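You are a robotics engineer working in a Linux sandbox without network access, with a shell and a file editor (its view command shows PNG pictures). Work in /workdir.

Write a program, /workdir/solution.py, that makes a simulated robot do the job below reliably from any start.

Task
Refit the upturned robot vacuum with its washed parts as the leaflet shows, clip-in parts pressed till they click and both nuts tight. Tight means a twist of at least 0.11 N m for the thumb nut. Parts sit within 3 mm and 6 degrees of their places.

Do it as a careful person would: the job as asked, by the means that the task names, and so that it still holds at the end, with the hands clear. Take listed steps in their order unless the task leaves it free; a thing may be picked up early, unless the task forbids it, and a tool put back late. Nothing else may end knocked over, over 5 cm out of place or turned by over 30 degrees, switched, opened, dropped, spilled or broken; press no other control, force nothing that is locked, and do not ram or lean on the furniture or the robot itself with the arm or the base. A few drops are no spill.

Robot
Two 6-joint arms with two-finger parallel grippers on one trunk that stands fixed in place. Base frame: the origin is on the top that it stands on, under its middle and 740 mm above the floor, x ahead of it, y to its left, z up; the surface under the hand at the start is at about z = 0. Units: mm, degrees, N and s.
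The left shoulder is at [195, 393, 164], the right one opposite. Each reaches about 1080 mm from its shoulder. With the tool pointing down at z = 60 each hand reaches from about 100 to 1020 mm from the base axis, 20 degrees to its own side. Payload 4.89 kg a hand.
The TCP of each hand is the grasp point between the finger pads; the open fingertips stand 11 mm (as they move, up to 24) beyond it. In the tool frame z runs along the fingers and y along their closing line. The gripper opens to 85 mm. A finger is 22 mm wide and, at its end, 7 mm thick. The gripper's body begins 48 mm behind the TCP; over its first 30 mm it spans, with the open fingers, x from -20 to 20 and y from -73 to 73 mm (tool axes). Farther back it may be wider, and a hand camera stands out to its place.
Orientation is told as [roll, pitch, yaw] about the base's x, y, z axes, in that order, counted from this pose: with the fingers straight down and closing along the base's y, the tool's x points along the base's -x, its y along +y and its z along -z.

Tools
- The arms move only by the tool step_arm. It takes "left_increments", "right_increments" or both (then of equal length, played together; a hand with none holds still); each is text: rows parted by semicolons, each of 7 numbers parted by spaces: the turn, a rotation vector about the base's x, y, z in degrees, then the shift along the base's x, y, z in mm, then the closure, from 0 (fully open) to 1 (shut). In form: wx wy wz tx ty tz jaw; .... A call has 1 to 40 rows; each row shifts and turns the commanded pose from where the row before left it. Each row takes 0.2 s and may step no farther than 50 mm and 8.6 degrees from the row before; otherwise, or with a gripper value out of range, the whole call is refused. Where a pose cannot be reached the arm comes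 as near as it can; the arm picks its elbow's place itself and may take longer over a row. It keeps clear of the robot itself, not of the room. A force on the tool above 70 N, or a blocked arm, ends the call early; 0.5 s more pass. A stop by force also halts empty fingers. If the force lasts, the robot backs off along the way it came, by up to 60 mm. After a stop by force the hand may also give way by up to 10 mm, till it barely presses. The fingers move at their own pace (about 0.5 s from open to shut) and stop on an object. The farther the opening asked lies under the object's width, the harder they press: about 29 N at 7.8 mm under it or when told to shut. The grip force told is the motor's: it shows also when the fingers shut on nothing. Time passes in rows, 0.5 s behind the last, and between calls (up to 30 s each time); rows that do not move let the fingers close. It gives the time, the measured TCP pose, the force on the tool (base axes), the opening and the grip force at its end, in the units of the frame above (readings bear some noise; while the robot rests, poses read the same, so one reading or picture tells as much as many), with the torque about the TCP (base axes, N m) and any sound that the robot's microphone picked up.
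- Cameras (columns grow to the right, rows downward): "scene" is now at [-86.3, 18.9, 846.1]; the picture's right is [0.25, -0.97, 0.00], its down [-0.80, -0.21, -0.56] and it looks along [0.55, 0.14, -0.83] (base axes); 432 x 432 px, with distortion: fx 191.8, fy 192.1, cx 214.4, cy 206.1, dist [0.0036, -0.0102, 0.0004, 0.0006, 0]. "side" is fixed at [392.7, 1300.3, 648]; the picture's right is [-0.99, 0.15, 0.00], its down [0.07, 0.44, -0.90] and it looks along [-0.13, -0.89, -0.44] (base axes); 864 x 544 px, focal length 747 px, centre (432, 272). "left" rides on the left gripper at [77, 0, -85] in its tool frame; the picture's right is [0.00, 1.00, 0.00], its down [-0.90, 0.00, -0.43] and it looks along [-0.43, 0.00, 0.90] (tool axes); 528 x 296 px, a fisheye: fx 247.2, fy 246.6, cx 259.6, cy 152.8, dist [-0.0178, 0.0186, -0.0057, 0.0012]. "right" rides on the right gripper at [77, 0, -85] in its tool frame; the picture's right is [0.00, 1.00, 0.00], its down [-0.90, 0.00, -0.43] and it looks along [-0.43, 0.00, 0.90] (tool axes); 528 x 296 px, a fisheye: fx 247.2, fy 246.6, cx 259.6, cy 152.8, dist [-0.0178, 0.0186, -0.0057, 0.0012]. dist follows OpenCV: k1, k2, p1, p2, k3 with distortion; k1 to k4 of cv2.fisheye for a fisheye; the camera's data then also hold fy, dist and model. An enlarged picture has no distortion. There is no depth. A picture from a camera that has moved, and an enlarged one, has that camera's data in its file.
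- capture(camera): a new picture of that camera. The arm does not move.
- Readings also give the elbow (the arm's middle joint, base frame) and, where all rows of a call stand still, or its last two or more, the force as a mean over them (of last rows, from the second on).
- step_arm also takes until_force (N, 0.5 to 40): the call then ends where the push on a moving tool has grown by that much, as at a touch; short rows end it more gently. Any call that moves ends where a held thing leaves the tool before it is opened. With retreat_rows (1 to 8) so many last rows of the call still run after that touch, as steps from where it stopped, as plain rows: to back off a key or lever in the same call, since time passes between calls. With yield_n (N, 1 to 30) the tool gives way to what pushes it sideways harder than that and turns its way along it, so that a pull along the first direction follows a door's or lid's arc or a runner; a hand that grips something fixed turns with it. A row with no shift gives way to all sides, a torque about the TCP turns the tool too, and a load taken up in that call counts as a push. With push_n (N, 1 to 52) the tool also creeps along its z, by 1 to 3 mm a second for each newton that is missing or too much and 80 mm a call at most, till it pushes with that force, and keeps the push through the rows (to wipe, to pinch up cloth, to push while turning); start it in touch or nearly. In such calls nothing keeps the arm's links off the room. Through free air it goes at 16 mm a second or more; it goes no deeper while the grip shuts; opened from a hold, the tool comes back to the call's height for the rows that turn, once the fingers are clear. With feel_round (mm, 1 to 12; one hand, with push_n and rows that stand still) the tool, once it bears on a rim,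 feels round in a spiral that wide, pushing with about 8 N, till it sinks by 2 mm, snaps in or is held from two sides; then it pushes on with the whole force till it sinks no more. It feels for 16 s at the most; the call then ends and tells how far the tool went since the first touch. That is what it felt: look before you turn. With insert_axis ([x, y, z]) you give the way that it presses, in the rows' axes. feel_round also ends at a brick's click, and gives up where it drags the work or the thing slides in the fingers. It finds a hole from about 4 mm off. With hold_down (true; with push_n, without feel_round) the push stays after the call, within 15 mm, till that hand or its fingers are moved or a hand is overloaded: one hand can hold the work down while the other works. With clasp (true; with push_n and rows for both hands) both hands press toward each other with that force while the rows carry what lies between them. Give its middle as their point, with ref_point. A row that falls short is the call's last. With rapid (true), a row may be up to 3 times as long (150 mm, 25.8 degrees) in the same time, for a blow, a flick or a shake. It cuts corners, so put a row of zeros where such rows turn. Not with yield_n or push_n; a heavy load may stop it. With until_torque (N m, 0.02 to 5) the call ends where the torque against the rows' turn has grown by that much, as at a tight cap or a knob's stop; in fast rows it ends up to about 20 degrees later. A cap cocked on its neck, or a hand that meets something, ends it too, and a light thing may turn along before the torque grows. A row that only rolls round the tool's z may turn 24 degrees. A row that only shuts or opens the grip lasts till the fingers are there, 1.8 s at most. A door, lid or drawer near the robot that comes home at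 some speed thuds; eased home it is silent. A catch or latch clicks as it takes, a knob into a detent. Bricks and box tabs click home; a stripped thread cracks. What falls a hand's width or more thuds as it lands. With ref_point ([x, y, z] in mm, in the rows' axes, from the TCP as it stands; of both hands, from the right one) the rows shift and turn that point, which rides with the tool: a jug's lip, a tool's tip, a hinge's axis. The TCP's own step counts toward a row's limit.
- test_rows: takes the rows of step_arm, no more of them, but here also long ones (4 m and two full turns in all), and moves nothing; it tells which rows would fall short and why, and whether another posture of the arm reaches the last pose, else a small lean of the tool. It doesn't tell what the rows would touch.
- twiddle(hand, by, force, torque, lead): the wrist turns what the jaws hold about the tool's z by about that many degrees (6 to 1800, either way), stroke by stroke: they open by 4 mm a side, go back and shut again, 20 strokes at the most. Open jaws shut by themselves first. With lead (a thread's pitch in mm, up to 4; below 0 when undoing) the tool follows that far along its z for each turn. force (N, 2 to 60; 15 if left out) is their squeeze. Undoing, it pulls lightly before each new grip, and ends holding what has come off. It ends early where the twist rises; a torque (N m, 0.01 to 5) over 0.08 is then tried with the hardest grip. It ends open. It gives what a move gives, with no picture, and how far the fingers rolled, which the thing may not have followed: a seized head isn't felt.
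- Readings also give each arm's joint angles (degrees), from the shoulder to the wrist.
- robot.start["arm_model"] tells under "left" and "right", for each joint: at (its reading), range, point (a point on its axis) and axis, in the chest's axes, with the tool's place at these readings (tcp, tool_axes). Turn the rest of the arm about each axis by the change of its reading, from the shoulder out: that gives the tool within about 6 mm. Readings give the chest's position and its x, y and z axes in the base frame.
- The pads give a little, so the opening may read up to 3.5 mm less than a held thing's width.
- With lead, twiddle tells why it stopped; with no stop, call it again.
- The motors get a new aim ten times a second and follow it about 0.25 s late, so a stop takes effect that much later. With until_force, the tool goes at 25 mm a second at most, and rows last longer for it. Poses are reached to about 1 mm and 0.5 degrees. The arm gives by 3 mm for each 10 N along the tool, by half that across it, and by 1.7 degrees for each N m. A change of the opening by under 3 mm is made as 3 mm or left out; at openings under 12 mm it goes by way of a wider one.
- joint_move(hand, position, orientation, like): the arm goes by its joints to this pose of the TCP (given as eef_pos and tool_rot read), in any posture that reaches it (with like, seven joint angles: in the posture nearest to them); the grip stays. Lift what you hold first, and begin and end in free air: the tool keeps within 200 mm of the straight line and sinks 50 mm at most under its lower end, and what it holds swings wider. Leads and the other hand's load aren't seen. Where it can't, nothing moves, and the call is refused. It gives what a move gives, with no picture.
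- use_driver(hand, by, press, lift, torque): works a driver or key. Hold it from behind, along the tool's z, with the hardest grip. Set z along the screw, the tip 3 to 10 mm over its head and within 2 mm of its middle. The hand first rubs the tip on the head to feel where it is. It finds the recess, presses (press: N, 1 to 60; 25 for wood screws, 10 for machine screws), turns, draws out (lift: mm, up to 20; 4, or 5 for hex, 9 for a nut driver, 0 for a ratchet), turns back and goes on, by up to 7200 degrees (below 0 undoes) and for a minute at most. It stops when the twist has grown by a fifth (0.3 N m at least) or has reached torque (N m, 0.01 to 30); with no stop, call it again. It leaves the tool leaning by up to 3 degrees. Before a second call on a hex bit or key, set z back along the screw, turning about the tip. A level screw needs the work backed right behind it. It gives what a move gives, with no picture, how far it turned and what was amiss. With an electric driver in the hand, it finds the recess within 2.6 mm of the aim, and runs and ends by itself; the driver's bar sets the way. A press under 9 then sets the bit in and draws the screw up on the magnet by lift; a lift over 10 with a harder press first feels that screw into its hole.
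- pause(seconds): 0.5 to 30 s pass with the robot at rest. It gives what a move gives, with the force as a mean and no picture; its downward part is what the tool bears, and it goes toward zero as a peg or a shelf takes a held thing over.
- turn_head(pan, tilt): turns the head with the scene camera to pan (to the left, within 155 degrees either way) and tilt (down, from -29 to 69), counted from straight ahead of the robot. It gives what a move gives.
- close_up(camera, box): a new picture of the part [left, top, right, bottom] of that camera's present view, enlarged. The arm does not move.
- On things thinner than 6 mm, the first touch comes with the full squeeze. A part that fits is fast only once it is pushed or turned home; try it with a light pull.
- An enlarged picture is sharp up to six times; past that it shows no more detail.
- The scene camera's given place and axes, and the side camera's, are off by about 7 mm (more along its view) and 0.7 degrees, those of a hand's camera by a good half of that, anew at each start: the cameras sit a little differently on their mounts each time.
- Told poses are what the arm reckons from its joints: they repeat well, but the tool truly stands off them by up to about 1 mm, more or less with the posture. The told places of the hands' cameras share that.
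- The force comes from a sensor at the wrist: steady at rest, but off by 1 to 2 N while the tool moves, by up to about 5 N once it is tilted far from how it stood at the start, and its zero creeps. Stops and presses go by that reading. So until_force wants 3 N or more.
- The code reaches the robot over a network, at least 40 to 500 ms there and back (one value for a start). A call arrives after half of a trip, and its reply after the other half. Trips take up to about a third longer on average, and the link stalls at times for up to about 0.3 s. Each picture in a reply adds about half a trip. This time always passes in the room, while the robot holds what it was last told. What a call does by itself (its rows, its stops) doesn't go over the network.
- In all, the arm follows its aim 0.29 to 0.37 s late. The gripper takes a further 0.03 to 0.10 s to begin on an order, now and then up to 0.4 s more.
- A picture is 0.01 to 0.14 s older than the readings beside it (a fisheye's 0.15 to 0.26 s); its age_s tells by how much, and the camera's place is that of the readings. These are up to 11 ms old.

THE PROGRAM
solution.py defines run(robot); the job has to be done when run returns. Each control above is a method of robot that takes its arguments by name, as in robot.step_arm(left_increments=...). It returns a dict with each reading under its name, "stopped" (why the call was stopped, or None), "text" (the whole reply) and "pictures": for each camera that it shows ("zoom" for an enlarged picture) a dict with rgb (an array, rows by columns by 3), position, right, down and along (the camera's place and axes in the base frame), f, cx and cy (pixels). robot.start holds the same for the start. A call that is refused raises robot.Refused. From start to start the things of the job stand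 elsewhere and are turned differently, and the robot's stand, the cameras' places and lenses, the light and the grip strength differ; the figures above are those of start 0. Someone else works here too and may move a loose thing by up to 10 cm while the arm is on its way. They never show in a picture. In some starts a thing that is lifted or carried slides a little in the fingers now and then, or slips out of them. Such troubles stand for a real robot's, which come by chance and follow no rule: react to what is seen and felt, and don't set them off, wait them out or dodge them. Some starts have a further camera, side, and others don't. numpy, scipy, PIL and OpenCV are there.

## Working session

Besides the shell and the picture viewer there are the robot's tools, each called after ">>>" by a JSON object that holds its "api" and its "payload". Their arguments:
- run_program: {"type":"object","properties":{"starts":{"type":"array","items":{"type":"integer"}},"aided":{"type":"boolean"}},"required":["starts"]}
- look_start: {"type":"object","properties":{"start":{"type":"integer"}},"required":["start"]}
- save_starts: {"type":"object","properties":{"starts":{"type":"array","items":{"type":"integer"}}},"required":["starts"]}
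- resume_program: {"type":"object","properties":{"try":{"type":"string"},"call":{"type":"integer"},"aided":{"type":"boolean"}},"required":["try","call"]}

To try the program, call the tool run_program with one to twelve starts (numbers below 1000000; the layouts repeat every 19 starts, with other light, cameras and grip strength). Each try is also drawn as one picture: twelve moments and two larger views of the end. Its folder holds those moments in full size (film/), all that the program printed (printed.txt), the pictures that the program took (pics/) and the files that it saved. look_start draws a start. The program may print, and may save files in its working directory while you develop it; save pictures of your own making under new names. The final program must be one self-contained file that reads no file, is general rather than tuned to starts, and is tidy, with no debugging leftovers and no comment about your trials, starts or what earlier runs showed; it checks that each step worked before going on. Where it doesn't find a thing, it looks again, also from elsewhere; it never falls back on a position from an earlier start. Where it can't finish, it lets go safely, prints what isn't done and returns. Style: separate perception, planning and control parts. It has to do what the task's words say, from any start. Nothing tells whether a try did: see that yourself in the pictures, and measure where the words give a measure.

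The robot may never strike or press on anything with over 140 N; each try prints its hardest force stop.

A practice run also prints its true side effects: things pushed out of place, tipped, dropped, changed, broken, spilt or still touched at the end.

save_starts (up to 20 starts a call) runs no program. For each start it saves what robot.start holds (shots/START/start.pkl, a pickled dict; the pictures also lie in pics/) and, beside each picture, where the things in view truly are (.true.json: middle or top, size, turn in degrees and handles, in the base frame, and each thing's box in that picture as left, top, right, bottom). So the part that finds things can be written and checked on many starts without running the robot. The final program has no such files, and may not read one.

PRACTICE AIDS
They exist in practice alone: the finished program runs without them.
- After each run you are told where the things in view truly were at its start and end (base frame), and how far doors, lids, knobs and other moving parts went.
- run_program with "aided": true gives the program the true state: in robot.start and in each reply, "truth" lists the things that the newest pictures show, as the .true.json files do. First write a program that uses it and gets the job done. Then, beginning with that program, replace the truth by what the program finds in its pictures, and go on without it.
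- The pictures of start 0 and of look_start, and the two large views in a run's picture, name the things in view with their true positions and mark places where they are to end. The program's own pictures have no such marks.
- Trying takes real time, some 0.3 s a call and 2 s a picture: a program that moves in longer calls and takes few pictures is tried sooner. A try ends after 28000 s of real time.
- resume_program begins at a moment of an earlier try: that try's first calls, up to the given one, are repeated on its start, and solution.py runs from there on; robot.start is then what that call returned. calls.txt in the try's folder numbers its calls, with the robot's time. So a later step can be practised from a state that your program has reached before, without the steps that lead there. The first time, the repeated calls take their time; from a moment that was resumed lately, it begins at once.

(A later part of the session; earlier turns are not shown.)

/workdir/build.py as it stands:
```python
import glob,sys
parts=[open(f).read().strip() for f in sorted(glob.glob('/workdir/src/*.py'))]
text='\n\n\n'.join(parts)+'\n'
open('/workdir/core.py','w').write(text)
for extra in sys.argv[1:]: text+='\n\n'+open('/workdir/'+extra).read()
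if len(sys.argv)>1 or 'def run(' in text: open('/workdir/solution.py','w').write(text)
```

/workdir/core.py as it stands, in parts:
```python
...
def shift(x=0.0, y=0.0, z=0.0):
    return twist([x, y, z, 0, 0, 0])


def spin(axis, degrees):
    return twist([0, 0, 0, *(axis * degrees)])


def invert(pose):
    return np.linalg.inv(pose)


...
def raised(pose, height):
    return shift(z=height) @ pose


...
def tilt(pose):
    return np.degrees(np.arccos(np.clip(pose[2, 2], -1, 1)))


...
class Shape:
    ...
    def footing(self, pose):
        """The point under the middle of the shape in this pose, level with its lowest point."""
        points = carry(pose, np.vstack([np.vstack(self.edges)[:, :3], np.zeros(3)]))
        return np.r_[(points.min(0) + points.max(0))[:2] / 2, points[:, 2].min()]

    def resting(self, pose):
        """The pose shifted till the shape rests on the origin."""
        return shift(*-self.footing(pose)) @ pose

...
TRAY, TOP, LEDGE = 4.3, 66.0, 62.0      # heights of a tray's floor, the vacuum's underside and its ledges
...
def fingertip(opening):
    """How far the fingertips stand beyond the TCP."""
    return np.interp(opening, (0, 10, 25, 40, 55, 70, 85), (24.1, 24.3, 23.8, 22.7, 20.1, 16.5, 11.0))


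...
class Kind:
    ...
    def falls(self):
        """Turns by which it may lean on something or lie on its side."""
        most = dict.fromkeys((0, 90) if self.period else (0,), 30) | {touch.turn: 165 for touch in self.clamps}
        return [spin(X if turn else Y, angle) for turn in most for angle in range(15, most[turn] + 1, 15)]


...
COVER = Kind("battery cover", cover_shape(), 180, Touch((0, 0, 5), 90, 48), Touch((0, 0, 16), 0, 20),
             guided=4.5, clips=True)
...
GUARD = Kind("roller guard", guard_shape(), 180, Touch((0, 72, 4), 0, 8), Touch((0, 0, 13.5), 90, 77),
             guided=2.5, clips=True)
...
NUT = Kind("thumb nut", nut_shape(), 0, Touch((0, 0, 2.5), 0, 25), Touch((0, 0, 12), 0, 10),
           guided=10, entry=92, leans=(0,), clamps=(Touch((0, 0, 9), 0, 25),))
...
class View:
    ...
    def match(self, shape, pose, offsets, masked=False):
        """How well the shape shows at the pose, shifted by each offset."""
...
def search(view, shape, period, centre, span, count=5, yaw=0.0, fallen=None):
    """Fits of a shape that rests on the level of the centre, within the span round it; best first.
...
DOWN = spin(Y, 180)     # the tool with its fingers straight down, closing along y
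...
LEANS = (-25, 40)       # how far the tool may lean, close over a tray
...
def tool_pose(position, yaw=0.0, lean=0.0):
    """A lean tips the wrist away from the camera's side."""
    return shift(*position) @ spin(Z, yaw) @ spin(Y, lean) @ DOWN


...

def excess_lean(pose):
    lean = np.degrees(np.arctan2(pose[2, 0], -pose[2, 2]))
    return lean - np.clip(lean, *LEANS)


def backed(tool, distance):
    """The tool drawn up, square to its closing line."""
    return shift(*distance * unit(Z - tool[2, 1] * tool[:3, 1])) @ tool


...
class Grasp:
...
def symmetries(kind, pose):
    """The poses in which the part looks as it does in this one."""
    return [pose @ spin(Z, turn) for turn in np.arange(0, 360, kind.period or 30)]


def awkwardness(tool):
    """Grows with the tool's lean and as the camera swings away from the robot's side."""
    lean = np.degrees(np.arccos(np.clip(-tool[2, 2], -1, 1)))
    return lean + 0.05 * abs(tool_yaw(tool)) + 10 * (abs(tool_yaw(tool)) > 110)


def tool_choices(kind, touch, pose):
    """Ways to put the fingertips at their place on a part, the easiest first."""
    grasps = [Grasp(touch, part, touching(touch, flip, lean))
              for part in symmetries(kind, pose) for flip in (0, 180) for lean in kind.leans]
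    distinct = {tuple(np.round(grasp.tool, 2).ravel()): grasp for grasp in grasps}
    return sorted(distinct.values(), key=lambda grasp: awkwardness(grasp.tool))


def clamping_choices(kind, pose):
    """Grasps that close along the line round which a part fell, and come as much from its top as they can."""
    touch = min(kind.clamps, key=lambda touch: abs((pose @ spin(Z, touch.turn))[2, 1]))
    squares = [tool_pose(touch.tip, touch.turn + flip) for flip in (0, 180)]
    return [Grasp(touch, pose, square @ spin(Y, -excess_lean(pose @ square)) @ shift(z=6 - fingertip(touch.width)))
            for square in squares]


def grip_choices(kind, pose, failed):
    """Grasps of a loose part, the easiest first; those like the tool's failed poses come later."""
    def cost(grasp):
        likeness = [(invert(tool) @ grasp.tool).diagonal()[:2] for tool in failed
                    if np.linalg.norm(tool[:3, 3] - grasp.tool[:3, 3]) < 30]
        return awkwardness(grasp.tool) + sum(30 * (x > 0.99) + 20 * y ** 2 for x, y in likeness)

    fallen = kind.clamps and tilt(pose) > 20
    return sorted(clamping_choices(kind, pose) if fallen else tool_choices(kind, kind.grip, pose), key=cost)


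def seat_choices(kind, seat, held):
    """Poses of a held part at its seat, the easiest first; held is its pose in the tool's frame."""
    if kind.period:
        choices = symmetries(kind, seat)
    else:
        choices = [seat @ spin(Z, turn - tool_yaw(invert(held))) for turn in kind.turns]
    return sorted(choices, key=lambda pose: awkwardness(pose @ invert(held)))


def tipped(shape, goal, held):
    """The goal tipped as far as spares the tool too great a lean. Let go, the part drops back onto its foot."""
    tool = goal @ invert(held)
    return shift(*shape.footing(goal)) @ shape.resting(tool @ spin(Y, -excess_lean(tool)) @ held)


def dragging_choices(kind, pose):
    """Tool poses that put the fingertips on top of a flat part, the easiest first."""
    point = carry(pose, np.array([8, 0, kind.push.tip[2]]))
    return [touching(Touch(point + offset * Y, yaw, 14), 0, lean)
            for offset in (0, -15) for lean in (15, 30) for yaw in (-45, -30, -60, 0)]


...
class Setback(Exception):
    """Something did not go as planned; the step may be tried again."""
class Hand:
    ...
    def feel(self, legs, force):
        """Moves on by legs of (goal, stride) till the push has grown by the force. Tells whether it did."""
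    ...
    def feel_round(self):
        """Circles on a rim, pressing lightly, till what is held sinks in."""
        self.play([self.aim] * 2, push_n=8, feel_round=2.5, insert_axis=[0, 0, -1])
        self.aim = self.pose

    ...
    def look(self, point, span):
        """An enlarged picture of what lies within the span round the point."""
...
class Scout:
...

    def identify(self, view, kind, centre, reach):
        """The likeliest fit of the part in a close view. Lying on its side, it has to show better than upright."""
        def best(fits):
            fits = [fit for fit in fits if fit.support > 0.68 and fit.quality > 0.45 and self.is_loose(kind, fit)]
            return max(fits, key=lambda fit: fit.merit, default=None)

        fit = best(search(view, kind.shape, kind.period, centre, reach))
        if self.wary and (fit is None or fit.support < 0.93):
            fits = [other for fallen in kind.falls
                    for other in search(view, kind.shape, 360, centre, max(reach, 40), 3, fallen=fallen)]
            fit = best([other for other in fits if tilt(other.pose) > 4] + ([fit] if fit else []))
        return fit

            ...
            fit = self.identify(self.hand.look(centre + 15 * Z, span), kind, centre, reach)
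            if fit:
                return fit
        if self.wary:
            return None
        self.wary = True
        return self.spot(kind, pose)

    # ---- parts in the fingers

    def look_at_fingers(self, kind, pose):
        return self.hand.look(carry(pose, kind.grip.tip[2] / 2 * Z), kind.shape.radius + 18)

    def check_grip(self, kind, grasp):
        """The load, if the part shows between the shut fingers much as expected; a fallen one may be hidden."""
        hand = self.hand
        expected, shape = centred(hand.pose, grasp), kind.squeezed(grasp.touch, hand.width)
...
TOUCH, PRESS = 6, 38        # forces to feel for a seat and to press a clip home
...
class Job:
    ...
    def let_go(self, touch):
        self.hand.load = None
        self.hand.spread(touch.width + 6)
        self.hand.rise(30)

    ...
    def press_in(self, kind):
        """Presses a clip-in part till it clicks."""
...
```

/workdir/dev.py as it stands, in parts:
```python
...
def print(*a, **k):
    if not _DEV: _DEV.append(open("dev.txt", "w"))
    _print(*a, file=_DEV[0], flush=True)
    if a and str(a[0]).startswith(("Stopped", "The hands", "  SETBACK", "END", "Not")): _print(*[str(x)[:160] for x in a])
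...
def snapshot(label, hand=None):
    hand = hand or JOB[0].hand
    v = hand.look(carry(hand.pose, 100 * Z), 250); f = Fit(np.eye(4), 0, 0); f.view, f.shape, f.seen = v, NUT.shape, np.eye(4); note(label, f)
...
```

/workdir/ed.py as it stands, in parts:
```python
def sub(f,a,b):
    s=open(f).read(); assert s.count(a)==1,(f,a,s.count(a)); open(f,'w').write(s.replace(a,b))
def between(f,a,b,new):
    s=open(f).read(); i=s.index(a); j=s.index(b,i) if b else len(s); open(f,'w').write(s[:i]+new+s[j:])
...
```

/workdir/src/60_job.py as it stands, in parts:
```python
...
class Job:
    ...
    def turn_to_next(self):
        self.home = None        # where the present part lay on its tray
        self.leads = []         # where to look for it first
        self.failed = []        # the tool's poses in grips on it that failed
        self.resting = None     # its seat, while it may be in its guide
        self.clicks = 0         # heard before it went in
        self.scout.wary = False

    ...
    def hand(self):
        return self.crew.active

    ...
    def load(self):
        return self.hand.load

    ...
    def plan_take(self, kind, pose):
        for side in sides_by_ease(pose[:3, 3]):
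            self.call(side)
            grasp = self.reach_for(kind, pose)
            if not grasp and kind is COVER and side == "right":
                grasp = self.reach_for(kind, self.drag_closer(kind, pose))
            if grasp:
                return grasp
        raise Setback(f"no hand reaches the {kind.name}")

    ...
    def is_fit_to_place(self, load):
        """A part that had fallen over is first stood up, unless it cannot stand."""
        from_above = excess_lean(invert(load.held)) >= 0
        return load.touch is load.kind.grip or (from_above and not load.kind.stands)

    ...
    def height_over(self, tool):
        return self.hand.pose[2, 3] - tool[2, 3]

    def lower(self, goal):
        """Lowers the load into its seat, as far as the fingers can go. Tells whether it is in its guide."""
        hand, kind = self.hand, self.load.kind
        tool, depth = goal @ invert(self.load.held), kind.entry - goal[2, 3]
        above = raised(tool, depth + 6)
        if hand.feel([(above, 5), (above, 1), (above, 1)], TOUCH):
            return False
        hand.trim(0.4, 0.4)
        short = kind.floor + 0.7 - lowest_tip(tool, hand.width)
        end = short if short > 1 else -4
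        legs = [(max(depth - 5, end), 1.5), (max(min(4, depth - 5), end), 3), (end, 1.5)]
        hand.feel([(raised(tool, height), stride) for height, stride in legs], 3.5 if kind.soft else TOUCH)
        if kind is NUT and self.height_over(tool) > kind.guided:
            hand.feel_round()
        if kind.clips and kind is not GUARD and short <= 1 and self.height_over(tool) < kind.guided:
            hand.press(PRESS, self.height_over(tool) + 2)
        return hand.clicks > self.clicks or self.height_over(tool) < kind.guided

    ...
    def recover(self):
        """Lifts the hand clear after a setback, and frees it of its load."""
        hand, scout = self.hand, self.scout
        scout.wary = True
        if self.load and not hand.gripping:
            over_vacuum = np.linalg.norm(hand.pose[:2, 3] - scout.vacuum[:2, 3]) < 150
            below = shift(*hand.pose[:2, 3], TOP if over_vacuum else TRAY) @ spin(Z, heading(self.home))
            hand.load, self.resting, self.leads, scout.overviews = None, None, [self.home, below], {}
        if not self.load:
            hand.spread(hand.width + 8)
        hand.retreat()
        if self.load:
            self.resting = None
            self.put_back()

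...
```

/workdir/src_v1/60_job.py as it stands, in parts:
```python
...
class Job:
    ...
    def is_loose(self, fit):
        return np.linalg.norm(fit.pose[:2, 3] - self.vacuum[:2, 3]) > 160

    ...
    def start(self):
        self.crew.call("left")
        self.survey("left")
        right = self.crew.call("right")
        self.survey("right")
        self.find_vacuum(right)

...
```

```bash
cd /workdir; grep -A1 -E "^#(11[0-4]) " runs/023_start3/log.txt | cut -c1-330; grep -E "^ *11[0-4]\b" runs/023_start3/calls.txt | cut -c1-200; cat mkresume.py; cat src/10_geometry.py | sed -n 1,228p
```

```text
#110 step_arm {'right_increments': '11 rows ..  -0.0 -0.0 0.541; -0.0 0.0 0.0 0.0 -0.0 -0.0 0.541', 'until_force': 6}
   -> time: 193.7 | right_eef_pos: [438.0, 1.1, 99.0] | right_tool_rot: [0.0, 0.2, 89.7] | right_wrist_force: [0.2, 0.0, -0.3] | right_mean force: [0.15, -0.18, -0.4] | right_wrist_torque: [0.0, 0.04, -0.01] | right_grip_width: 48.1 | right_grip_force: 30.5 | right_joint angles: [34.5, 18.0, 0.0, 107.5, 125.3, 90.2, -55.2] | rig
#111 step_arm {'right_increments': '-0.0 -0.0 -0.0 0.0 0.0 -0.5 0.541; 0.0 0.0 0.0 0.0 0.0 -0.0 0.541'}
   -> time: 195.1 | right_eef_pos: [438.3, 1.0, 97.8] | right_tool_rot: [0.0, 0.2, 89.7] | right_wrist_force: [0.0, -0.2, -0.2] | right_wrist_torque: [0.02, 0.02, 0.0] | right_grip_width: 48.1 | right_grip_force: 30.3 | right_joint angles: [34.5, 18.0, 0.0, 107.6, 125.5, 90.2, -55.2] | right_elbow: [165.2, -340.0, 568.0] | right
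#112 step_arm {'right_increments': '-0.0 -0.0 -0.0 0.0 0.0 0.7 0.541; 0.0 0.0 0.0 0.0 0.0 -0.0 0.541'}
   -> time: 196.4 | right_eef_pos: [438.0, 1.3, 98.6] | right_tool_rot: [0.0, 0.2, 89.7] | right_wrist_force: [-0.2, -0.1, -0.4] | right_wrist_torque: [0.0, -0.01, 0.0] | right_grip_width: 48.1 | right_grip_force: 30.8 | right_joint angles: [34.5, 18.0, 0.0, 107.5, 125.4, 90.2, -55.2] | right_elbow: [164.1, -340.0, 568.1] | righ
#113 step_arm {'right_increments': '11 rows ..  -0.0 -1.5 0.541; -0.0 0.0 0.0 0.0 -0.0 -1.5 0.541', 'until_force': 6}
   -> time: 198.8 | right_eef_pos: [437.9, 1.2, 93.3] | right_tool_rot: [0.0, 0.1, 89.7] | right_wrist_force: [1.1, -0.2, 1.8] | right_wrist_torque: [0.09, 0.16, -0.01] | right_grip_width: 48.1 | right_grip_force: 30.1 | right_joint angles: [34.4, 18.4, 0.0, 107.8, 126.2, 90.1, -55.2] | right_elbow: [167.0, -338.0, 566.9] | righ
#114 step_arm {'right_increments': '-0.0 -0.0 0.0 0.0 0.0 7.5 0.541; -0.0 -0.0 0.0 0.0 0.0 7.5 0.541; -0.0 -0.0 0.0 0.0 0.0 0.0 0.541; -0.0 -0.0 0.0 0.0 0.0 0.0 0.541'}
   -> time: 200.6 | right_eef_pos: [437.9, 1.2, 107.9] | right_tool_rot: [0.0, 0.2, 89.7] | right_wrist_force: [0.3, 0.2, -0.6] | right_mean force: [0.32, 0.15, -0.76] | right_wrist_torque: [-0.05, 0.06, -0.02] | right_grip_width: 48.1 | right_grip_force: 29.3 | right_joint angles: [34.5, 17.2, 0.0, 106.9, 124.0, 90.2, -55.2] | 
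110 193.7 s step_arm
111 195.1 s step_arm
112 196.4 s step_arm
113 198.8 s step_arm
114 200.6 s step_arm
"""mkresume.py START RUNDIR SIDE NFITTED BODYFILE"""
import sys,pickle,re,numpy as np
start,run,side,n,body=sys.argv[1:6]
s=pickle.load(open(f'shots/{start}/start.pkl','rb'))
def plain(v):
    if isinstance(v,dict): return {k:plain(x) for k,x in v.items() if k not in('rgb','text','truth')}
    if isinstance(v,np.ndarray): return v.tolist()
    if isinstance(v,(list,tuple)): return [plain(x) for x in v]
    return v.item() if hasattr(v,'item') else v
base=plain(s); base['pictures']={k:base['pictures'][k] for k in('left','right')}
ms=re.findall(r'mount \[(.*?)\] vacuum \[(.*?)\]',open(run+'/dev.txt').read())
mounts=[[float(x) for x in m[0].split()] for m in ms]; vac=[float(x) for x in ms[0][1].split()]
open('resume.py','w').write(f'''BASE = {base!r}
for _s in ("left", "right"): BASE["pictures"][_s]["rgb"] = np.zeros((296, 528, 3))
def run(robot):
    spy = Spy(robot, BASE); job = Job(spy); spy.last = robot.start
    for h, m in zip(("right", "left"), {mounts!r}): job.crew.hands[h].mount = np.array(m)
    for h in job.crew.hands.values(): h.reply = robot.start; h.aim = h.pose; h.opening = h.width
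    job.crew.active = job.crew.hands["{side}"]; job.crew.away = job.crew.hands["{'left' if side=='right' else 'right'}"]
    job.scout.vacuum = shift({vac[0]}, {vac[1]}, 0) @ spin(Z, {vac[3]}); job.scout.fitted = list(LEAFLET[:{n}])
'''+''.join('    '+l for l in open(body)))
"""Refits the upturned robot vacuum with its washed parts, in the leaflet's order.

Units are mm, degrees and N. Poses are 4 x 4 matrices. The vacuum's frame stands on the table
under its middle, with x toward the castor; a part's frame is under its middle, turned as fitted.
"""
import re
from dataclasses import dataclass
from functools import cached_property

import cv2
import numpy as np
from scipy.spatial.transform import Rotation

# ======================================================================================
# Geometry
# ======================================================================================

X, Y, Z = np.eye(3)


def unit(v):
    return v / np.maximum(np.linalg.norm(v, axis=-1, keepdims=True), 1e-12)


def twist(six):
    """The pose given by a shift and a rotation vector."""
    pose = np.eye(4)
    pose[:3, :3] = cv2.Rodrigues(np.radians(np.asarray(six[3:], float)))[0]
    pose[:3, 3] = six[:3]
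    return pose


def shift(x=0.0, y=0.0, z=0.0):
    return twist([x, y, z, 0, 0, 0])


def spin(axis, degrees):
    return twist([0, 0, 0, *(axis * degrees)])


def invert(pose):
    return np.linalg.inv(pose)


def carry(pose, points):
    return points @ pose[:3, :3].T + pose[:3, 3]


def difference(a, b):
    """Shift and rotation vector, in the common frame's axes, that lead from pose a to pose b."""
    turn = Rotation.from_matrix(b[:3, :3] @ a[:3, :3].T).as_rotvec(degrees=True)
    return np.r_[b[:3, 3] - a[:3, 3], turn]


def stepped(pose, six):
    """The pose shifted, and turned about its own origin, in the common frame's axes."""
    result = twist([0, 0, 0, *six[3:]]) @ pose
    result[:3, 3] = pose[:3, 3] + six[:3]
    return result


def raised(pose, height):
    return shift(z=height) @ pose


def heading(pose):
    return np.degrees(np.arctan2(pose[1, 0], pose[0, 0]))


def tilt(pose):
    return np.degrees(np.arccos(np.clip(pose[2, 2], -1, 1)))


def wrap(angle, period=360):
    return (angle + period / 2) % period - period / 2


def level(pose):
    return shift(*pose[:3, 3]) @ spin(Z, heading(pose))


class Shape:
    """Boxes, drums and balls, with points on the edges that show in a picture."""

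    def __init__(self):
        self.edges, self.boxes, self.drums, self.balls, self.spots = [], [], [], [], []

    def _edge(self, points, tangent, face1, face2, rounding, weight):
        ones = np.ones((len(points), 1))
        self.edges.append(np.hstack([points, ones * tangent, ones * face1, ones * face2,
                                     ones * rounding, ones * weight]))

    def line(self, a, b, face1, face2, rounding=0.0, weight=1.0):
        a, b = np.array(a, float), np.array(b, float)
        count = int(np.clip(np.linalg.norm(b - a) / 3, 4, 20))
        along = (np.arange(count)[:, None] + 1) / (count + 1)
        self._edge(a + along * (b - a), unit(b - a), face1, face2, rounding, weight)
        return self

    def rim(self, x, y, z, size_x, size_y):
        """The upper edge of a rectangular pocket."""
        a, b = size_x / 2, size_y / 2
        for k in (1, -1):
            self.line([x + k * a, y - b, z], [x + k * a, y + b, z], Z, -k * X)
            self.line([x - a, y + k * b, z], [x + a, y + k * b, z], Z, -k * Y)
        return self

    def circle(self, centre, axis, radius, up=1, out=1, weight=1.0):
        u = unit(np.cross(axis, [0.3, 0.5, 0.8]))
        angles = np.linspace(0, 2 * np.pi, int(np.clip(2.5 * radius, 16, 160)), endpoint=False)[:, None]
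        radial = np.cos(angles) * u + np.sin(angles) * np.cross(axis, u)
        self._edge(centre + radius * radial, np.cross(axis, radial), axis * up, radial * out, 0, weight)
        return self

    def block(self, low, high):
        """A box that hides things but has no edges of its own."""
        low, high = np.array(low, float), np.array(high, float)
        self.boxes.append((np.minimum(low, high), np.maximum(low, high)))
        return self

    def box(self, x, y, size_x, size_y, bottom, top, rounding=0.8, foot=0.4):
        centre, half = np.array([x, y, (bottom + top) / 2]), np.array([size_x, size_y, top - bottom]) / 2
        self.block(centre - half, centre + half)
        core = np.diag(half - rounding)
        for i, j, k in ((0, 1, 2), (1, 2, 0), (2, 0, 1)):
            for a, b in ((1, 1), (1, -1), (-1, 1), (-1, -1)):
                offset = a * core[j] + b * core[k]
                weight = foot if offset[2] < 0 else 1.0
                if weight:
                    self.line(centre + offset - core[i], centre + offset + core[i],
                              a * np.eye(3)[j], b * np.eye(3)[k], rounding, weight)
        return self

    def drum(self, centre, axis, radius, start, end, weights=(0.4, 1.0), side=1.0):
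        centre = np.array(centre, float)
        self.drums.append((centre, axis, radius, start, end, side))
        for place, up, weight in zip((start, end), (-1, 1), weights):
            if weight:
                self.circle(centre + place * axis, axis, radius, up, 1, weight)
        return self

    def ball(self, centre, radius):
        self.balls.append((np.array(centre, float), radius))
        return self

    def paint(self, colour, points):
        """Notes points at which the shape shows a colour."""
        self.spots.append((colour, np.array(points, float)))
        return self

    def add(self, other, offset, above, weight):
        """Joins another shape to this one; only its edges above a height are kept."""
        edges = np.vstack(other.edges)
        edges[:, :3] += offset
        edges[:, 13] *= weight
        self.edges.append(edges[edges[:, 2] > above])
        self.boxes += [(low + offset, high + offset) for low, high in other.boxes]
        self.drums += [(centre + offset, *rest, weight * side) for centre, *rest, side in other.drums]
        self.balls += [(centre + offset, radius) for centre, radius in other.balls]
        return self

    @property
    def radius(self):
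        return np.linalg.norm(np.vstack(self.edges)[:, :2], axis=1).max()

    def footing(self, pose):
        """The point under the middle of the shape in this pose, level with its lowest point."""
        points = carry(pose, np.vstack([np.vstack(self.edges)[:, :3], np.zeros(3)]))
        return np.r_[(points.min(0) + points.max(0))[:2] / 2, points[:, 2].min()]

    def resting(self, pose):
        """The pose shifted till the shape rests on the origin."""
        return shift(*-self.footing(pose)) @ pose

    def hides(self, points, eye, margin=-0.35):
        """Which points lie behind the shape, grown by the margin, as seen from the eye."""
        ray, hidden = eye - points, np.zeros(len(points), bool)
        with np.errstate(all="ignore"):
            for low, high in self.boxes:
                a, b = (low - margin - points) / ray, (high + margin - points) / ray
                enter, leave = np.minimum(a, b).max(1), np.maximum(a, b).min(1)
                hidden |= (leave > enter) & (leave > 0) & (enter < 1)
            for centre, axis, radius, start, end, _ in self.drums:
                height, rise = (points - centre) @ axis, ray @ axis
                p, d = points - centre - np.outer(height, axis), ray - np.outer(rise, axis)
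                dd, pd = (d * d).sum(1), (p * d).sum(1)
                root = np.sqrt(pd ** 2 - dd * ((p * p).sum(1) - (radius + margin) ** 2))
                a, b = (start - margin - height) / rise, (end + margin - height) / rise
                enter = np.maximum((-pd - root) / dd, np.minimum(a, b))
                leave = np.minimum((-pd + root) / dd, np.maximum(a, b))
                hidden |= (leave > enter) & (leave > 0) & (enter < 1)
            for centre, radius in self.balls:
                p = points - centre
                dd, pd = (ray * ray).sum(1), (p * ray).sum(1)
                hidden |= np.sqrt(pd ** 2 - dd * ((p * p).sum(1) - (radius + margin) ** 2)) > pd
        return hidden

    def outline(self, eye):
        """Points, tangents and weights of the edges and silhouettes seen from the eye."""
        edges = np.vstack(self.edges)
        core, tangent, face1, face2 = (edges[:, i:i + 3] for i in (0, 3, 6, 9))
        sight, corner = unit(eye - core), unit(face1 + face2)
        facing1, facing2 = (sight * face1).sum(1), (sight * face2).sum(1)
        across = unit(np.cross(tangent, sight))
        across *= np.sign((across * corner).sum(1))[:, None]
        crease = (facing1 > 0) & (facing2 > 0)
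        points = [core + edges[:, 12:13] * np.where(crease[:, None], corner, across)]
        tangents = [tangent]
        weights = [edges[:, 13] * np.where(crease, 0.6, 1.0) * (np.maximum(facing1, facing2) > 0.1)]
        for centre, axis, radius, start, end, weight in self.drums:
            toward = eye - centre - ((eye - centre) @ axis) * axis
            cosine, toward = radius / max(np.linalg.norm(toward), 1e-6), unit(toward)
            count = int(np.clip((end - start) / 2, 3, 24))
            along = np.linspace(start, end, count + 2)[1:-1, None] * axis
            for side in (1, -1) if cosine < 0.6 else ():
                radial = cosine * toward + side * np.sqrt(1 - cosine ** 2) * np.cross(axis, toward)
                points.append(centre + radius * radial + along)
                tangents.append(np.tile(axis, (count, 1)))
                weights.append(np.full(count, weight))
        for centre, radius in self.balls:
            cosine, toward = radius / np.linalg.norm(eye - centre), unit(eye - centre)
            ring = Shape().circle(centre + radius * cosine * toward, toward, radius * np.sqrt(1 - cosine ** 2))
            points.append(ring.edges[0][:, :3])
            tangents.append(ring.edges[0][:, 3:6])
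            weights.append(ring.edges[0][:, 13])
        points, tangents, weights = np.vstack(points), np.vstack(tangents), np.concatenate(weights)
        seen = (weights > 0) & ~self.hides(points, eye)
        return points[seen], tangents[seen], weights[seen]
```

```bash
cd /workdir; cp solution.py /tmp/sol_keep.py; cat > solution.py <<'E'
def run(robot):
    row = "0 0 0 0 0 0 0.541"
    print(robot.start["right_eef_pos"])
    r = robot.step_arm(right_increments="; ".join([row]*2), push_n=8, feel_round=2.5, insert_axis=[0,0,-1])
    print(r["text"].split("left_")[0][:200]); print([l for l in r["text"].split("\n") if not l.startswith(("left","chest","head"))])
    r = robot.step_arm(right_increments="; ".join(["0 0 0 0 0 -1 0.541"]*22), until_force=38)
    print([l for l in r["text"].split("\n") if not l.startswith(("left","chest","head"))])
E
```

```text
(no output)
```

>>> {"api": "resume_program", "payload": {"try": "023_start3", "call": 113}}

```text
start 3: the program ran to its end; ended at 213 s after 2 calls; force stops 0; side effects: vac body is still touched; vac cover is still touched; picture: runs/024_start3/film.png
truly, at the start (base frame, mm): robot vacuum middle [360.0, 0.0, 46.0], turned -90.0 degrees; battery pack middle [269.0, 398.0, 28.0], turned -89.0 degrees; orange roller middle [387.0, 365.0, 18.0], turned -89.0 degrees; green roller middle [332.0, 364.0, 18.0], turned -89.0 degrees; side brush middle [487.0, 243.0, 11.0], turned -89.0 degrees; side brush middle [402.0, 241.0, 11.0], turned -89.0 degrees; dust cup middle [487.0, -263.0, 31.0], turned -87.0 degrees; foam filter middle [406.0, -243.0, 29.0], turned -87.0 degrees; pleated filter middle [410.0, -328.0, 29.0], turned -87.0 degrees; mop pad middle [231.0, -292.0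, 10.0], turned -87.0 degrees; mop pad middle [236.0, -382.0, 10.0], turned -87.0 degrees; battery cover middle [211.0, 391.0, 12.0], turned -89.0 degrees; drive module middle [238.0, 302.0, 30.0], turned -89.0 degrees; drive module middle [240.0, 236.0, 30.0], turned -89.0 degrees; castor middle [321.0, -333.0, 24.0], turned -87.0 degrees; roller guard middle [470.0, 367.0, 11.0], turned -89.0 degrees
truly, at the end (base frame, mm): robot vacuum middle [360.0, 0.0, 46.0], turned -90.0 degrees; battery pack middle [438.0, 0.0, 48.0], turned 90.0 degrees; orange roller middle [387.0, 365.0, 18.0], turned -89.0 degrees; green roller middle [332.0, 364.0, 18.0], turned -89.0 degrees; side brush middle [487.0, 243.0, 11.0], turned -89.0 degrees; side brush middle [402.0, 241.0, 11.0], turned -89.0 degrees; dust cup middle [487.0, -263.0, 31.0], turned -87.0 degrees; foam filter middle [406.0, -243.0, 29.0], turned -87.0 degrees; pleated filter middle [410.0, -328.0, 29.0], turned -87.0 degrees; mop pad middle [231.0, -292.0, 10.0], turned -87.0 degrees; mop pad middle [236.0, -382.0, 10.0], turned -87.0 degrees; battery cover middle [438.0, 0.0, 70.0], turned 90.0 degrees; drive module middle [238.0, 302.0, 30.0], turned -89.0 degrees; drive module middle [240.0, 236.0, 30.0], turned -89.0 degrees; castor middle [321.0, -333.0, 24.0], turned -87.0 degrees; roller guard middle [470.0, 367.0, 11.0], turned -89.0 degrees
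[438.0, 1.2, 93.3]
time: 208.2

['time: 208.2', 'right_eef_pos: [437.5, -0.7, 90.5]', 'right_tool_rot: [0.1, 0.4, 90.4]', 'right_wrist_force: [1.1, 1.7, 1.7]', 'right_mean force: [0.23, -0.33, 7.41]', 'right_wrist_torque: [-0.04, 0.14, -0.01]', 'right_grip_width: 48.1', 'right_grip_force: 29.9', 'right_joint angles: [34.4, 18.6, 0.0, 108.0, 126.3, 90.3, -56.0]', 'right_elbow: [168.0, -338.1, 567.3]', "right joints allow a turn about the tool's z of: [230.0, -120.0]", 'the right tool went since the first touch: [-0.7, -1.8, -2.4]', 'stopped in row 2 (right hand): it sank and bears again, or is held from two sides; the commanded pose is now the measured one']
['time: 213.1', 'right_eef_pos: [437.8, 0.1, 87.2]', 'right_tool_rot: [0.0, 0.1, 90.4]', 'right_wrist_force: [0.5, -0.1, 1.0]', 'right_wrist_torque: [0.03, 0.16, -0.02]', 'right_grip_width: 48.1', 'right_grip_force: 30.1', 'right_joint angles: [34.3, 18.8, 0.0, 108.4, 127.1, 90.0, -56.0]', 'right_elbow: [169.1, -337.1, 566.0]', "right joints allow a turn about the tool's z of: [230.0, -120.0]", 'heard: snap', "stopped in row 20 (right hand): the force on the tool changed by as much as was asked; the commanded pose now lies on the row's line, as far along as the tool got"]
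```

```bash
cd /workdir; cp /tmp/sol_keep.py solution.py; python3 - <<'E'
import glob,re,collections
tot=collections.Counter(); bad=collections.defaultdict(list)
for f in sorted(glob.glob('runs/01[6-9]_start*/dev.txt')+glob.glob('runs/02[0-3]_start*/dev.txt')):
    kind=None; last=None
    for l in open(f):
        if l.startswith('=='): kind=re.match(r'== (.*?) \(',l).group(1)
        if 'feel ' in l: last=l
        if 'lower ->' in l:
            tot[kind]+=1
            if 'False' in l:
                h=re.search(r'\[(.*?)\]',last).group(1).split()[2]
                bad[kind].append(f.split('/')[1].replace('_start','/')+':'+h)
for k in tot: print(k,tot[k],len(bad[k]),' '.join(bad[k])[:400])
E
```

```text
battery pack 16 1 020/24:36.2
battery cover 21 7 019/33:4.7 020/19:4.7 020/19:4.7 020/19:4.6 023/3:4.8 023/3:4.5 023/3:4.6
green roller 16 1 020/20:7.3
orange roller 15 0 
roller guard 25 10 019/33:4.5 020/20:4.2 020/20:4.8 020/20:4. 020/20:4.5 020/20:4.4 020/24:3.4 020/24:4.5 020/27:3.9 020/34:3.5
drive module 32 1 020/24:24.4
dust cup 14 0 
pleated filter 14 0 
foam filter 13 0 
dust lid 12 0 
castor 15 3 020/36:14.6 020/36:14.4 020/36:15.4
side brush 26 0 
thumb nut 21 0 
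mop disc 21 0 
mop pad 37 14 020/23:6.8 020/23:7.9 020/23:6.4 020/23:6.9 023/3:3.6 023/3:4. 023/3:4. 023/3:4. 023/3:4.3 023/3:4. 023/3:3.7 023/3:3.8 023/3:3.8 023/3:4.1
```

```bash
cd /workdir; awk '/^== roller guard/{f=1} /^== drive/{f=0} f' runs/020_start20/dev.txt | cut -c1-150 | head -50; grep -A1 -E "^#(18[0-9]) step" runs/020_start20/log.txt | cut -c1-160 | head -8
```

```text
== roller guard (0, 0, 62.0) #175 t=332
  [27] rough roller guard [466.7 455.3   4.9   2.3] tilt 0.2 s0.91 n154 c0.58
  [28] spot roller guard [464.7 462.7   4.2   2.2] tilt 0.3 s0.93 n176 c0.79
  grip by left yaw 2 lean 0 #179
  [29] gripped roller guard [ 464.4  462.7    4.7 -177.9] tilt 0.2 s0.96 n118 c0.80
   width 7.9 grip 36.0 vs expected [ 0.22 -0.   -0.73 -0.08 -0.05  0.16]
  [30] held roller guard [ 380.2   98.7  111.1 -179.9] tilt 0.4 s0.97 n119 c0.86
   slide [-0.5  -0.38  0.1   0.06 -0.15  0.16] width 7.9 
  [31] anchor [360.4  99.1   0.1  -0.2] tilt 0.1 s0.91 n370 c0.80
    feel 6 True #189 [ 0.   0.   4.2 -0.2 -0.5  0.5] [0.2, -0.3, 0.0] 7.9
  lower -> False
  [32] held roller guard [381.3  98.7 112.1 179.6] tilt 0.1 s0.97 n118 c0.87
   slide [-0.72 -0.27  0.13  0.09 -0.14  0.27] width 7.9 
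  [33] anchor [360.6  99.2   0.1  -0.2] tilt 0.1 s0.91 n373 c0.80
    feel 6 True #198 [ 0.6 -0.7  4.8 -0.  -0.2  0. ] [0.4, -0.3, 0.3] 7.9
  lower -> False
  [34] held roller guard [381.9  98.4 111.4 179.6] tilt 0.5 s0.97 n120 c0.86
   slide [-0.67 -0.22  0.49  0.3  -0.24  0.27] width 7.9 
  [35] anchor [360.6  99.1   0.2  -0.2] tilt 0.1 s0.92 n376 c0.80
    feel 6 True #205 [ 1.  -0.7  4.  -0.  -0.6  0.1] [-0.4, -0.2, 1.1] 7.9
  lower -> False
  [36] held roller guard [381.2  98.8 111.5 179.6] tilt 0.6 s0.98 n120 c0.86
   slide [-0.69 -0.03  0.26  0.15 -0.25  0.3 ] width 7.9 
  [37] anchor [360.4  99.4   0.4  -0.2] tilt 0.1 s0.91 n373 c0.80
    feel 6 True #214 [-0.2 -0.4  4.5 -0.3 -0.1  0.1] [-0.6, 0.4, 2.7] 7.9
  lower -> False
  [38] held roller guard [380.8  99.1 110.7 179.7] tilt 0.7 s0.98 n120 c0.88
   slide [-0.6  -0.44  0.67  0.41 -0.24  0.21] width 7.9 
  [39] anchor [360.5  99.1   0.1  -0.2] tilt 0.1 s0.92 n377 c0.80
    feel 6 True #221 [ 0.2 -0.3  4.4 -0.1 -0.1  0.1] [-0.1, -0.7, 0.5] 7.9
  lower -> False
  [40] held roller guard [380.8  98.9 111.3 179.6] tilt 0.5 s0.97 n118 c0.86
   slide [-0.77 -0.3   0.21  0.13 -0.23  0.31] width 7.9 
  [41] anchor [360.5  99.2   0.1  -0.2] tilt 0.1 s0.93 n378 c0.80
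  lower -> True
    feel 6 True #233 [ 0.9 71.9  2.  -0.1 -0.2 89.8] [0.2, -0.1, 1.9] 77.2
  HEARD #234 snap
    feel 38 True #234 [ 0.9 71.6 -1.5  0.   0.1 89.7] [0.5, -0.4, -0.4] 84.8
  pushed to -1.4
#180 step_arm {'left_increments': '17 rows .. .0 0.0 -3.0 0.788; -0.0 0.0 0.0 0.0 0.0 -0.0 0.788', 'until_force': 5}
   -> time: 348.9 | left_eef_pos: [467.5, 390.9, 32.4] | left_tool_rot: [-0.3, -0.1, 2.3] | left_wrist_force: [-0.1, -0.5, 0.3] | left_wrist_torque: [0.07, -0.0
#181 step_arm {'left_increments': '0.0 0.0 0.0 0.0 0.0 0.0 1.000; 0.0 0.0 0.0 0.0 0.0 0.0 1.000'}
   -> time: 350.6 | left_eef_pos: [467.5, 390.9, 32.4] | left_tool_rot: [-0.2, -0.1, 2.3] | left_wrist_force: [-0.1, -0.6, 0.6] | left_mean force: [-0.02, -0.47
--
#183 step_arm {'left_increments': '-0.0 0.0 0.0 0.0 0.0 5.0 1.000; -0.0 0.0 0.0 0.0 0.0 5.0 1.000; -0.0 0.0 0.0 0.0 0.0 5.0 1.000; -0.0 0.0 0.0 0.0 0.0 5.0 1.00
   -> time: 352.4 | left_eef_pos: [467.5, 390.7, 52.5] | left_tool_rot: [-0.3, -0.1, 2.2] | left_wrist_force: [0.1, -0.2, -0.9] | left_wrist_torque: [0.02, 0.02
--
```

```bash
cd /workdir; cat > solution.py <<'E'
def run(robot):
    row = "0 0 0 0 0 0 1"
    print(robot.start["left_eef_pos"], robot.start["left_tool_rot"])
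    r = robot.step_arm(left_increments="; ".join([row]*2), push_n=8, feel_round=2.5, insert_axis=[0,0,-1])
    print([l for l in r["text"].split("\n") if not l.startswith(("right","chest","head","left_joint","left_elb"))])
    r = robot.close_up(camera="left", box=[130,0,400,270])
E
```

```text
(no output)
```

>>> {"api": "resume_program", "payload": {"try": "020_start20", "call": 189}}

```text
start 20: the program ran to its end; ended at 372 s after 2 calls; force stops 0; side effects: vac guard is still touched; picture: runs/025_start20/film.png
truly, at the start (base frame, mm): robot vacuum middle [360.0, 100.0, 46.0], turned -90.0 degrees; battery pack middle [262.0, 489.0, 28.0], turned -87.0 degrees; orange roller middle [381.0, 460.0, 18.0], turned -87.0 degrees; green roller middle [326.0, 457.0, 18.0], turned -87.0 degrees; side brush middle [484.0, 339.0, 11.0], turned -87.0 degrees; side brush middle [399.0, 335.0, 11.0], turned -87.0 degrees; dust cup middle [503.0, -156.0, 31.0], turned -90.0 degrees; foam filter middle [423.0, -132.0, 29.0], turned -90.0 degrees; pleated filter middle [424.0, -217.0, 29.0], turned -90.0 degrees; mop pad middle [246.0, -173.0, 10.0], turned -90.0 degrees; mop pad middle [247.0, -263.0, 10.0], turned -90.0 degrees; battery cover middle [205.0, 482.0, 12.0], turned -87.0 degrees; drive module middle [234.0, 393.0, 30.0], turned -87.0 degrees; drive module middle [237.0, 327.0, 30.0], turned -87.0 degrees; castor middle [334.0, -217.0, 24.0], turned -90.0 degrees; roller guard middle [464.0, 463.0, 11.0], turned -87.0 degrees
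truly, at the end (base frame, mm): robot vacuum middle [360.0, 100.0, 46.0], turned -90.0 degrees; battery pack middle [438.0, 100.0, 48.0], turned 90.0 degrees; orange roller middle [382.0, 100.0, 63.0], turned 90.0 degrees; green roller middle [340.0, 100.0, 63.0], turned 90.0 degrees; side brush middle [484.0, 339.0, 11.0], turned -87.0 degrees; side brush middle [399.0, 335.0, 11.0], turned -87.0 degrees; dust cup middle [503.0, -156.0, 31.0], turned -90.0 degrees; foam filter middle [423.0, -132.0, 29.0], turned -90.0 degrees; pleated filter middle [424.0, -217.0, 29.0], turned -90.0 degrees; mop pad middle [246.0, -173.0, 10.0], turned -90.0 degrees; mop pad middle [247.0, -263.0, 10.0], turned -90.0 degrees; battery cover middle [438.0, 100.0, 70.0], turned 91.0 degrees; drive module middle [234.0, 393.0, 30.0], turned -87.0 degrees; drive module middle [237.0, 327.0, 30.0], turned -87.0 degrees; castor middle [334.0, -217.0, 24.0], turned -90.0 degrees; roller guard middle [360.0, 100.0, 72.0], turned -90.0 degrees
[360.7, 27.2, 94.0] [-0.3, -0.4, 0.5]
['time: 371.6', 'left_eef_pos: [360.9, 26.8, 90.8]', 'left_tool_rot: [0.8, 0.8, 0.2]', 'left_wrist_force: [-0.1, 0.0, 2.0]', 'left_mean force: [-0.21, 1.1, 7.3]', 'left_wrist_torque: [0.05, 0.07, 0.06]', 'left_grip_width: 7.9', 'left_grip_force: 36.1', "left joints allow a turn about the tool's z of: [210.0, -130.0]", 'the left tool went since the first touch: [0.1, -0.4, -2.5]', 'stopped in row 2 (left hand): it sank and bears again, or is held from two sides; the commanded pose is now the measured one']
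```

```bash
cd /workdir; cp -r src src_v4; cat ed.py; python3 - <<'E'
from ed import *
between(L,'def clamping_choices','def seat_choices','''def clamping_choices(kind, pose):
    """Grasps that close along the line round which a part fell, at various leans."""
    if not kind.period:
        pose = pose @ spin(Z, np.degrees(np.arctan2(pose[2, 1], pose[2, 0])))
    grasps = []
    for touch, part, flip in product(kind.clamps, symmetries(kind, pose), (0, 180)):
        square = tool_pose(touch.tip, touch.turn + flip)
        lean = lean_of(part @ square)
        if abs((part @ square)[2, 1]) < 0.5:
            grasps += [Grasp(touch, part, square @ spin(Y, other - lean) @ shift(z=6 - fingertip(touch.width)))
                       for other in {np.clip(lean, *LEANS), *LEANS, 0} if abs(other - lean) < abs(lean) + 20]
    return grasps


def grip_choices(kind, pose, failed):
    """Grasps of a loose part, the easiest first. One that has fallen over is best taken from its top.

    Grasps like the tool's failed poses come later.
    """
    def cost(grasp):
        likeness = [(invert(tool) @ grasp.tool).diagonal()[:2] for tool in failed
                    if np.linalg.norm(tool[:3, 3] - grasp.tool[:3, 3]) < 30]
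        aside = 2 * tilt(grasp.hold @ DOWN) + 100 * abs(grasp.tool[2, 1]) if fallen else 0
        return awkwardness(grasp.tool) + aside + sum(30 * (x > 0.99) + 20 * y ** 2 for x, y in likeness)

    fallen = kind.clamps and tilt(pose) > 20
    grasps = clamping_choices(kind, pose) if fallen else tool_choices(kind, kind.grip, pose)
    return sorted(distinct(grasps), key=cost)


''')
sub(L,'''    distinct = {tuple(np.round(grasp.tool, 2).ravel()): grasp for grasp in grasps}
    return sorted(distinct.values(), key=lambda grasp: awkwardness(grasp.tool))
''','''    return sorted(distinct(grasps), key=lambda grasp: awkwardness(grasp.tool))
''')
sub(L,'''def tool_choices(''','''def distinct(grasps):
    return list({tuple(np.round(grasp.tool, 2).ravel()): grasp for grasp in grasps}.values())


def tool_choices(''')
between(L,'def excess_lean','def backed','''def lean_of(pose):
    return np.degrees(np.arctan2(pose[2, 0], -pose[2, 2]))


def excess_lean(pose):
    return lean_of(pose) - np.clip(lean_of(pose), *LEANS)


''')
between(L,'def tipped','def dragging_choices','''def tipped(shape, goal, held):
    """The goal tipped as far as spares the tool too great a lean. Let go, the part drops back onto its foot.

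    For a part that was gripped upside down, the tool has to lean nearly flat.
    """
    tool = goal @ invert(held)
    tip = excess_lean(tool)
    tip -= np.clip(tip - 45, 0, 35)
    return shift(*shape.footing(goal)) @ shape.resting(tool @ spin(Y, -tip) @ held)


''')
sub(G,'from functools import cached_property\n','from functools import cached_property\nfrom itertools import product\n')
sub(M,'{touch.turn: 165 for touch in self.clamps}','{touch.turn: 180 for touch in self.clamps}')
between(S,'    def identify','    # ---- parts in the fingers','''    def identify(self, view, kind, expected, centre, reach):
        """The likeliest fit of the part in a close view. Lying on its side, it has to show better than upright."""
        def merit(fit):
            return fit.merit * (1.1 if tilt(expected) > 4 and tilt(invert(expected) @ fit.pose) < 15 else 1)

        def best(fits):
            fits = [fit for fit in fits if fit.support > 0.68 and fit.quality > 0.45 and self.is_loose(kind, fit)]
            return max(fits, key=merit, default=None)

        fit = best(search(view, kind.shape, kind.period, centre, reach))
        if self.wary and (fit is None or fit.support < 0.93):
            fits = [other for fallen in kind.falls
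                    for other in search(view, kind.shape, 360, centre, max(reach, 40), 3, fallen=fallen)
                    if tilt(other.pose) > 4 and other.amount > 28 and kind.shape.footing(other.pose)[2] > -3]
            fit = best(fits + ([fit] if fit else []))
        return fit

    def spot(self, kind, pose):
        """Looks for the part where it is expected, then in all that the camera sees from here."""
        self.visited.append((kind, pose[:3, 3]))
        centre = kind.shape.footing(pose)
        centre[2] = TRAY if centre[2] < 20 else centre[2]
        for span, reach in ((kind.shape.radius + (60 if self.wary else 40), 25), (220, 130)):
            fit = self.identify(self.hand.look(centre + 15 * Z, span), kind, pose, centre, reach)
            if fit:
                return fit
        if self.wary:
            return None
        self.wary = True
        return self.spot(kind, pose)

''')
sub(J,'if not grasp and kind is COVER and side == "right":','if not grasp and kind is COVER and side == "right" and tilt(pose) < 4:')
sub(J,'''        from_above = excess_lean(invert(load.held)) >= 0
''','''        from_above = 0 <= excess_lean(invert(load.held)) < 30
''')
sub(J,'''        if kind is NUT and self.height_over(tool) > kind.guided:
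            hand.feel_round()
''','''        if (kind.clips or kind is NUT) and hand.clicks == self.clicks and self.height_over(tool) > kind.guided:
            hand.feel_round()
''')
sub(J,'''            self.resting = None
            raise Setback(f"the {kind.name} does not click")''','''            self.resting, self.leads = None, [self.resting]
            raise Setback(f"the {kind.name} does not click")''')
sub(J,'''            hand.load, self.resting, self.leads, scout.overviews = None, None, [self.home, below], {}
''','''            just_lifted = np.linalg.norm(hand.pose[:2, 3] - self.home[:2, 3]) < 100
            self.leads = [self.home, below] if just_lifted else [below, self.home]
            hand.load, self.resting, scout.overviews = None, None, {}
''')
E
grep -n "def lower" -A20 src/60_job.py
```

```text
def sub(f,a,b):
    s=open(f).read(); assert s.count(a)==1,(f,a,s.count(a)); open(f,'w').write(s.replace(a,b))
def between(f,a,b,new):
    s=open(f).read(); i=s.index(a); j=s.index(b,i) if b else len(s); open(f,'w').write(s[:i]+new+s[j:])
G,M,P,L,C,S,J=['/workdir/src/'+n for n in ('10_geometry.py','20_models.py','30_perception.py','40_planning.py','50_control.py','55_scout.py','60_job.py')]
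164:    def lower(self, goal):
165-        """Lowers the load into its seat, as far as the fingers can go. Tells whether it is in its guide."""
166-        hand, kind = self.hand, self.load.kind
167-        tool, depth = goal @ invert(self.load.held), kind.entry - goal[2, 3]
168-        above = raised(tool, depth + 6)
169-        if hand.feel([(above, 5), (above, 1), (above, 1)], TOUCH):
170-            return False
171-        hand.trim(0.4, 0.4)
172-        short = kind.floor + 0.7 - lowest_tip(tool, hand.width)
173-        end = short if short > 1 else -4
174-        legs = [(max(depth - 5, end), 1.5), (max(min(4, depth - 5), end), 3), (end, 1.5)]
175-        hand.feel([(raised(tool, height), stride) for height, stride in legs], 3.5 if kind.soft else TOUCH)
176-        if (kind.clips or kind is NUT) and hand.clicks == self.clicks and self.height_over(tool) > kind.guided:
177-            hand.feel_round()
178-        if kind.clips and kind is not GUARD and short <= 1 and self.height_over(tool) < kind.guided:
179-            hand.press(PRESS, self.height_over(tool) + 2)
180-        return hand.clicks > self.clicks or self.height_over(tool) < kind.guided
181-
182-    def put_in(self, seat):
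183-        hand, load = self.hand, self.load
184-        for nudge in NUDGES:
```

```bash
cd /workdir; python3 - <<'E'
from ed import *
sub(J,'''        hand.feel([(raised(tool, height), stride) for height, stride in legs], 3.5 if kind.soft else TOUCH)
        if (kind.clips or kind is NUT) and hand.clicks == self.clicks and self.height_over(tool) > kind.guided:
''','''        touched = hand.feel([(raised(tool, height), stride) for height, stride in legs], 3.5 if kind.soft else TOUCH)
        if (kind.clips or kind is NUT) and touched and self.height_over(tool) > kind.guided:
''')
E
ls shots; cat > body.py <<'E'
hand = job.hand; hand.opening = 0
hand.feel_round()
job.resting = job.scout.vacuum @ shift(0, 0, 62)
job.let_go(GUARD.grip)
snapshot("after")
job.press_in(GUARD)
print("END clicks", hand.clicks)
E
```

```text
0
1
10
11
12
13
14
15
16
17
18
2
3
32
4
5
6
7
8
9
```

>>> {"api": "save_starts", "payload": {"starts": [20]}}

```text
shots/20: start.pkl, pics/000_scene.true.json, pics/000_right.true.json, pics/000_left.true.json, pics/000_side.true.json
```

```bash
cd /workdir; python3 mkresume.py 20 runs/020_start20 left 4 body.py; python3 build.py dev.py hooks.py resume.py; python3 -c "import solution"
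```

```text
(no output)
```

>>> {"api": "resume_program", "payload": {"try": "020_start20", "call": 189}}

```text
start 20: the program ran to its end; ended at 390 s after 10 calls; force stops 0; side effects: none; picture: runs/027_start20/film.png
truly, at the start (base frame, mm): robot vacuum middle [360.0, 100.0, 46.0], turned -90.0 degrees; battery pack middle [262.0, 489.0, 28.0], turned -87.0 degrees; orange roller middle [381.0, 460.0, 18.0], turned -87.0 degrees; green roller middle [326.0, 457.0, 18.0], turned -87.0 degrees; side brush middle [484.0, 339.0, 11.0], turned -87.0 degrees; side brush middle [399.0, 335.0, 11.0], turned -87.0 degrees; dust cup middle [503.0, -156.0, 31.0], turned -90.0 degrees; foam filter middle [423.0, -132.0, 29.0], turned -90.0 degrees; pleated filter middle [424.0, -217.0, 29.0], turned -90.0 degrees; mop pad middle [246.0, -173.0, 10.0], turned -90.0 degrees; mop pad middle [247.0, -263.0, 10.0], turned -90.0 degrees; battery cover middle [205.0, 482.0, 12.0], turned -87.0 degrees; drive module middle [234.0, 393.0, 30.0], turned -87.0 degrees; drive module middle [237.0, 327.0, 30.0], turned -87.0 degrees; castor middle [334.0, -217.0, 24.0], turned -90.0 degrees; roller guard middle [464.0, 463.0, 11.0], turned -87.0 degrees
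truly, at the end (base frame, mm): robot vacuum middle [360.0, 100.0, 46.0], turned -90.0 degrees; orange roller middle [382.0, 101.0, 63.0], turned 90.0 degrees; green roller middle [339.0, 101.0, 63.0], turned 90.0 degrees; side brush middle [484.0, 339.0, 11.0], turned -87.0 degrees; side brush middle [399.0, 335.0, 11.0], turned -87.0 degrees; dust cup middle [503.0, -156.0, 31.0], turned -90.0 degrees; foam filter middle [423.0, -132.0, 29.0], turned -90.0 degrees; pleated filter middle [424.0, -217.0, 29.0], turned -90.0 degrees; mop pad middle [246.0, -173.0, 10.0], turned -90.0 degrees; mop pad middle [247.0, -263.0, 10.0], turned -90.0 degrees; battery cover middle [438.0, 100.0, 70.0], turned 91.0 degrees; drive module middle [234.0, 393.0, 30.0], turned -87.0 degrees; drive module middle [237.0, 327.0, 30.0], turned -87.0 degrees; castor middle [334.0, -217.0, 24.0], turned -90.0 degrees; roller guard middle [360.0, 100.0, 69.0], turned -90.0 degrees; thumb nut middle [316.0, 354.0, 10.0], turned -87.0 degrees
END clicks 1
```

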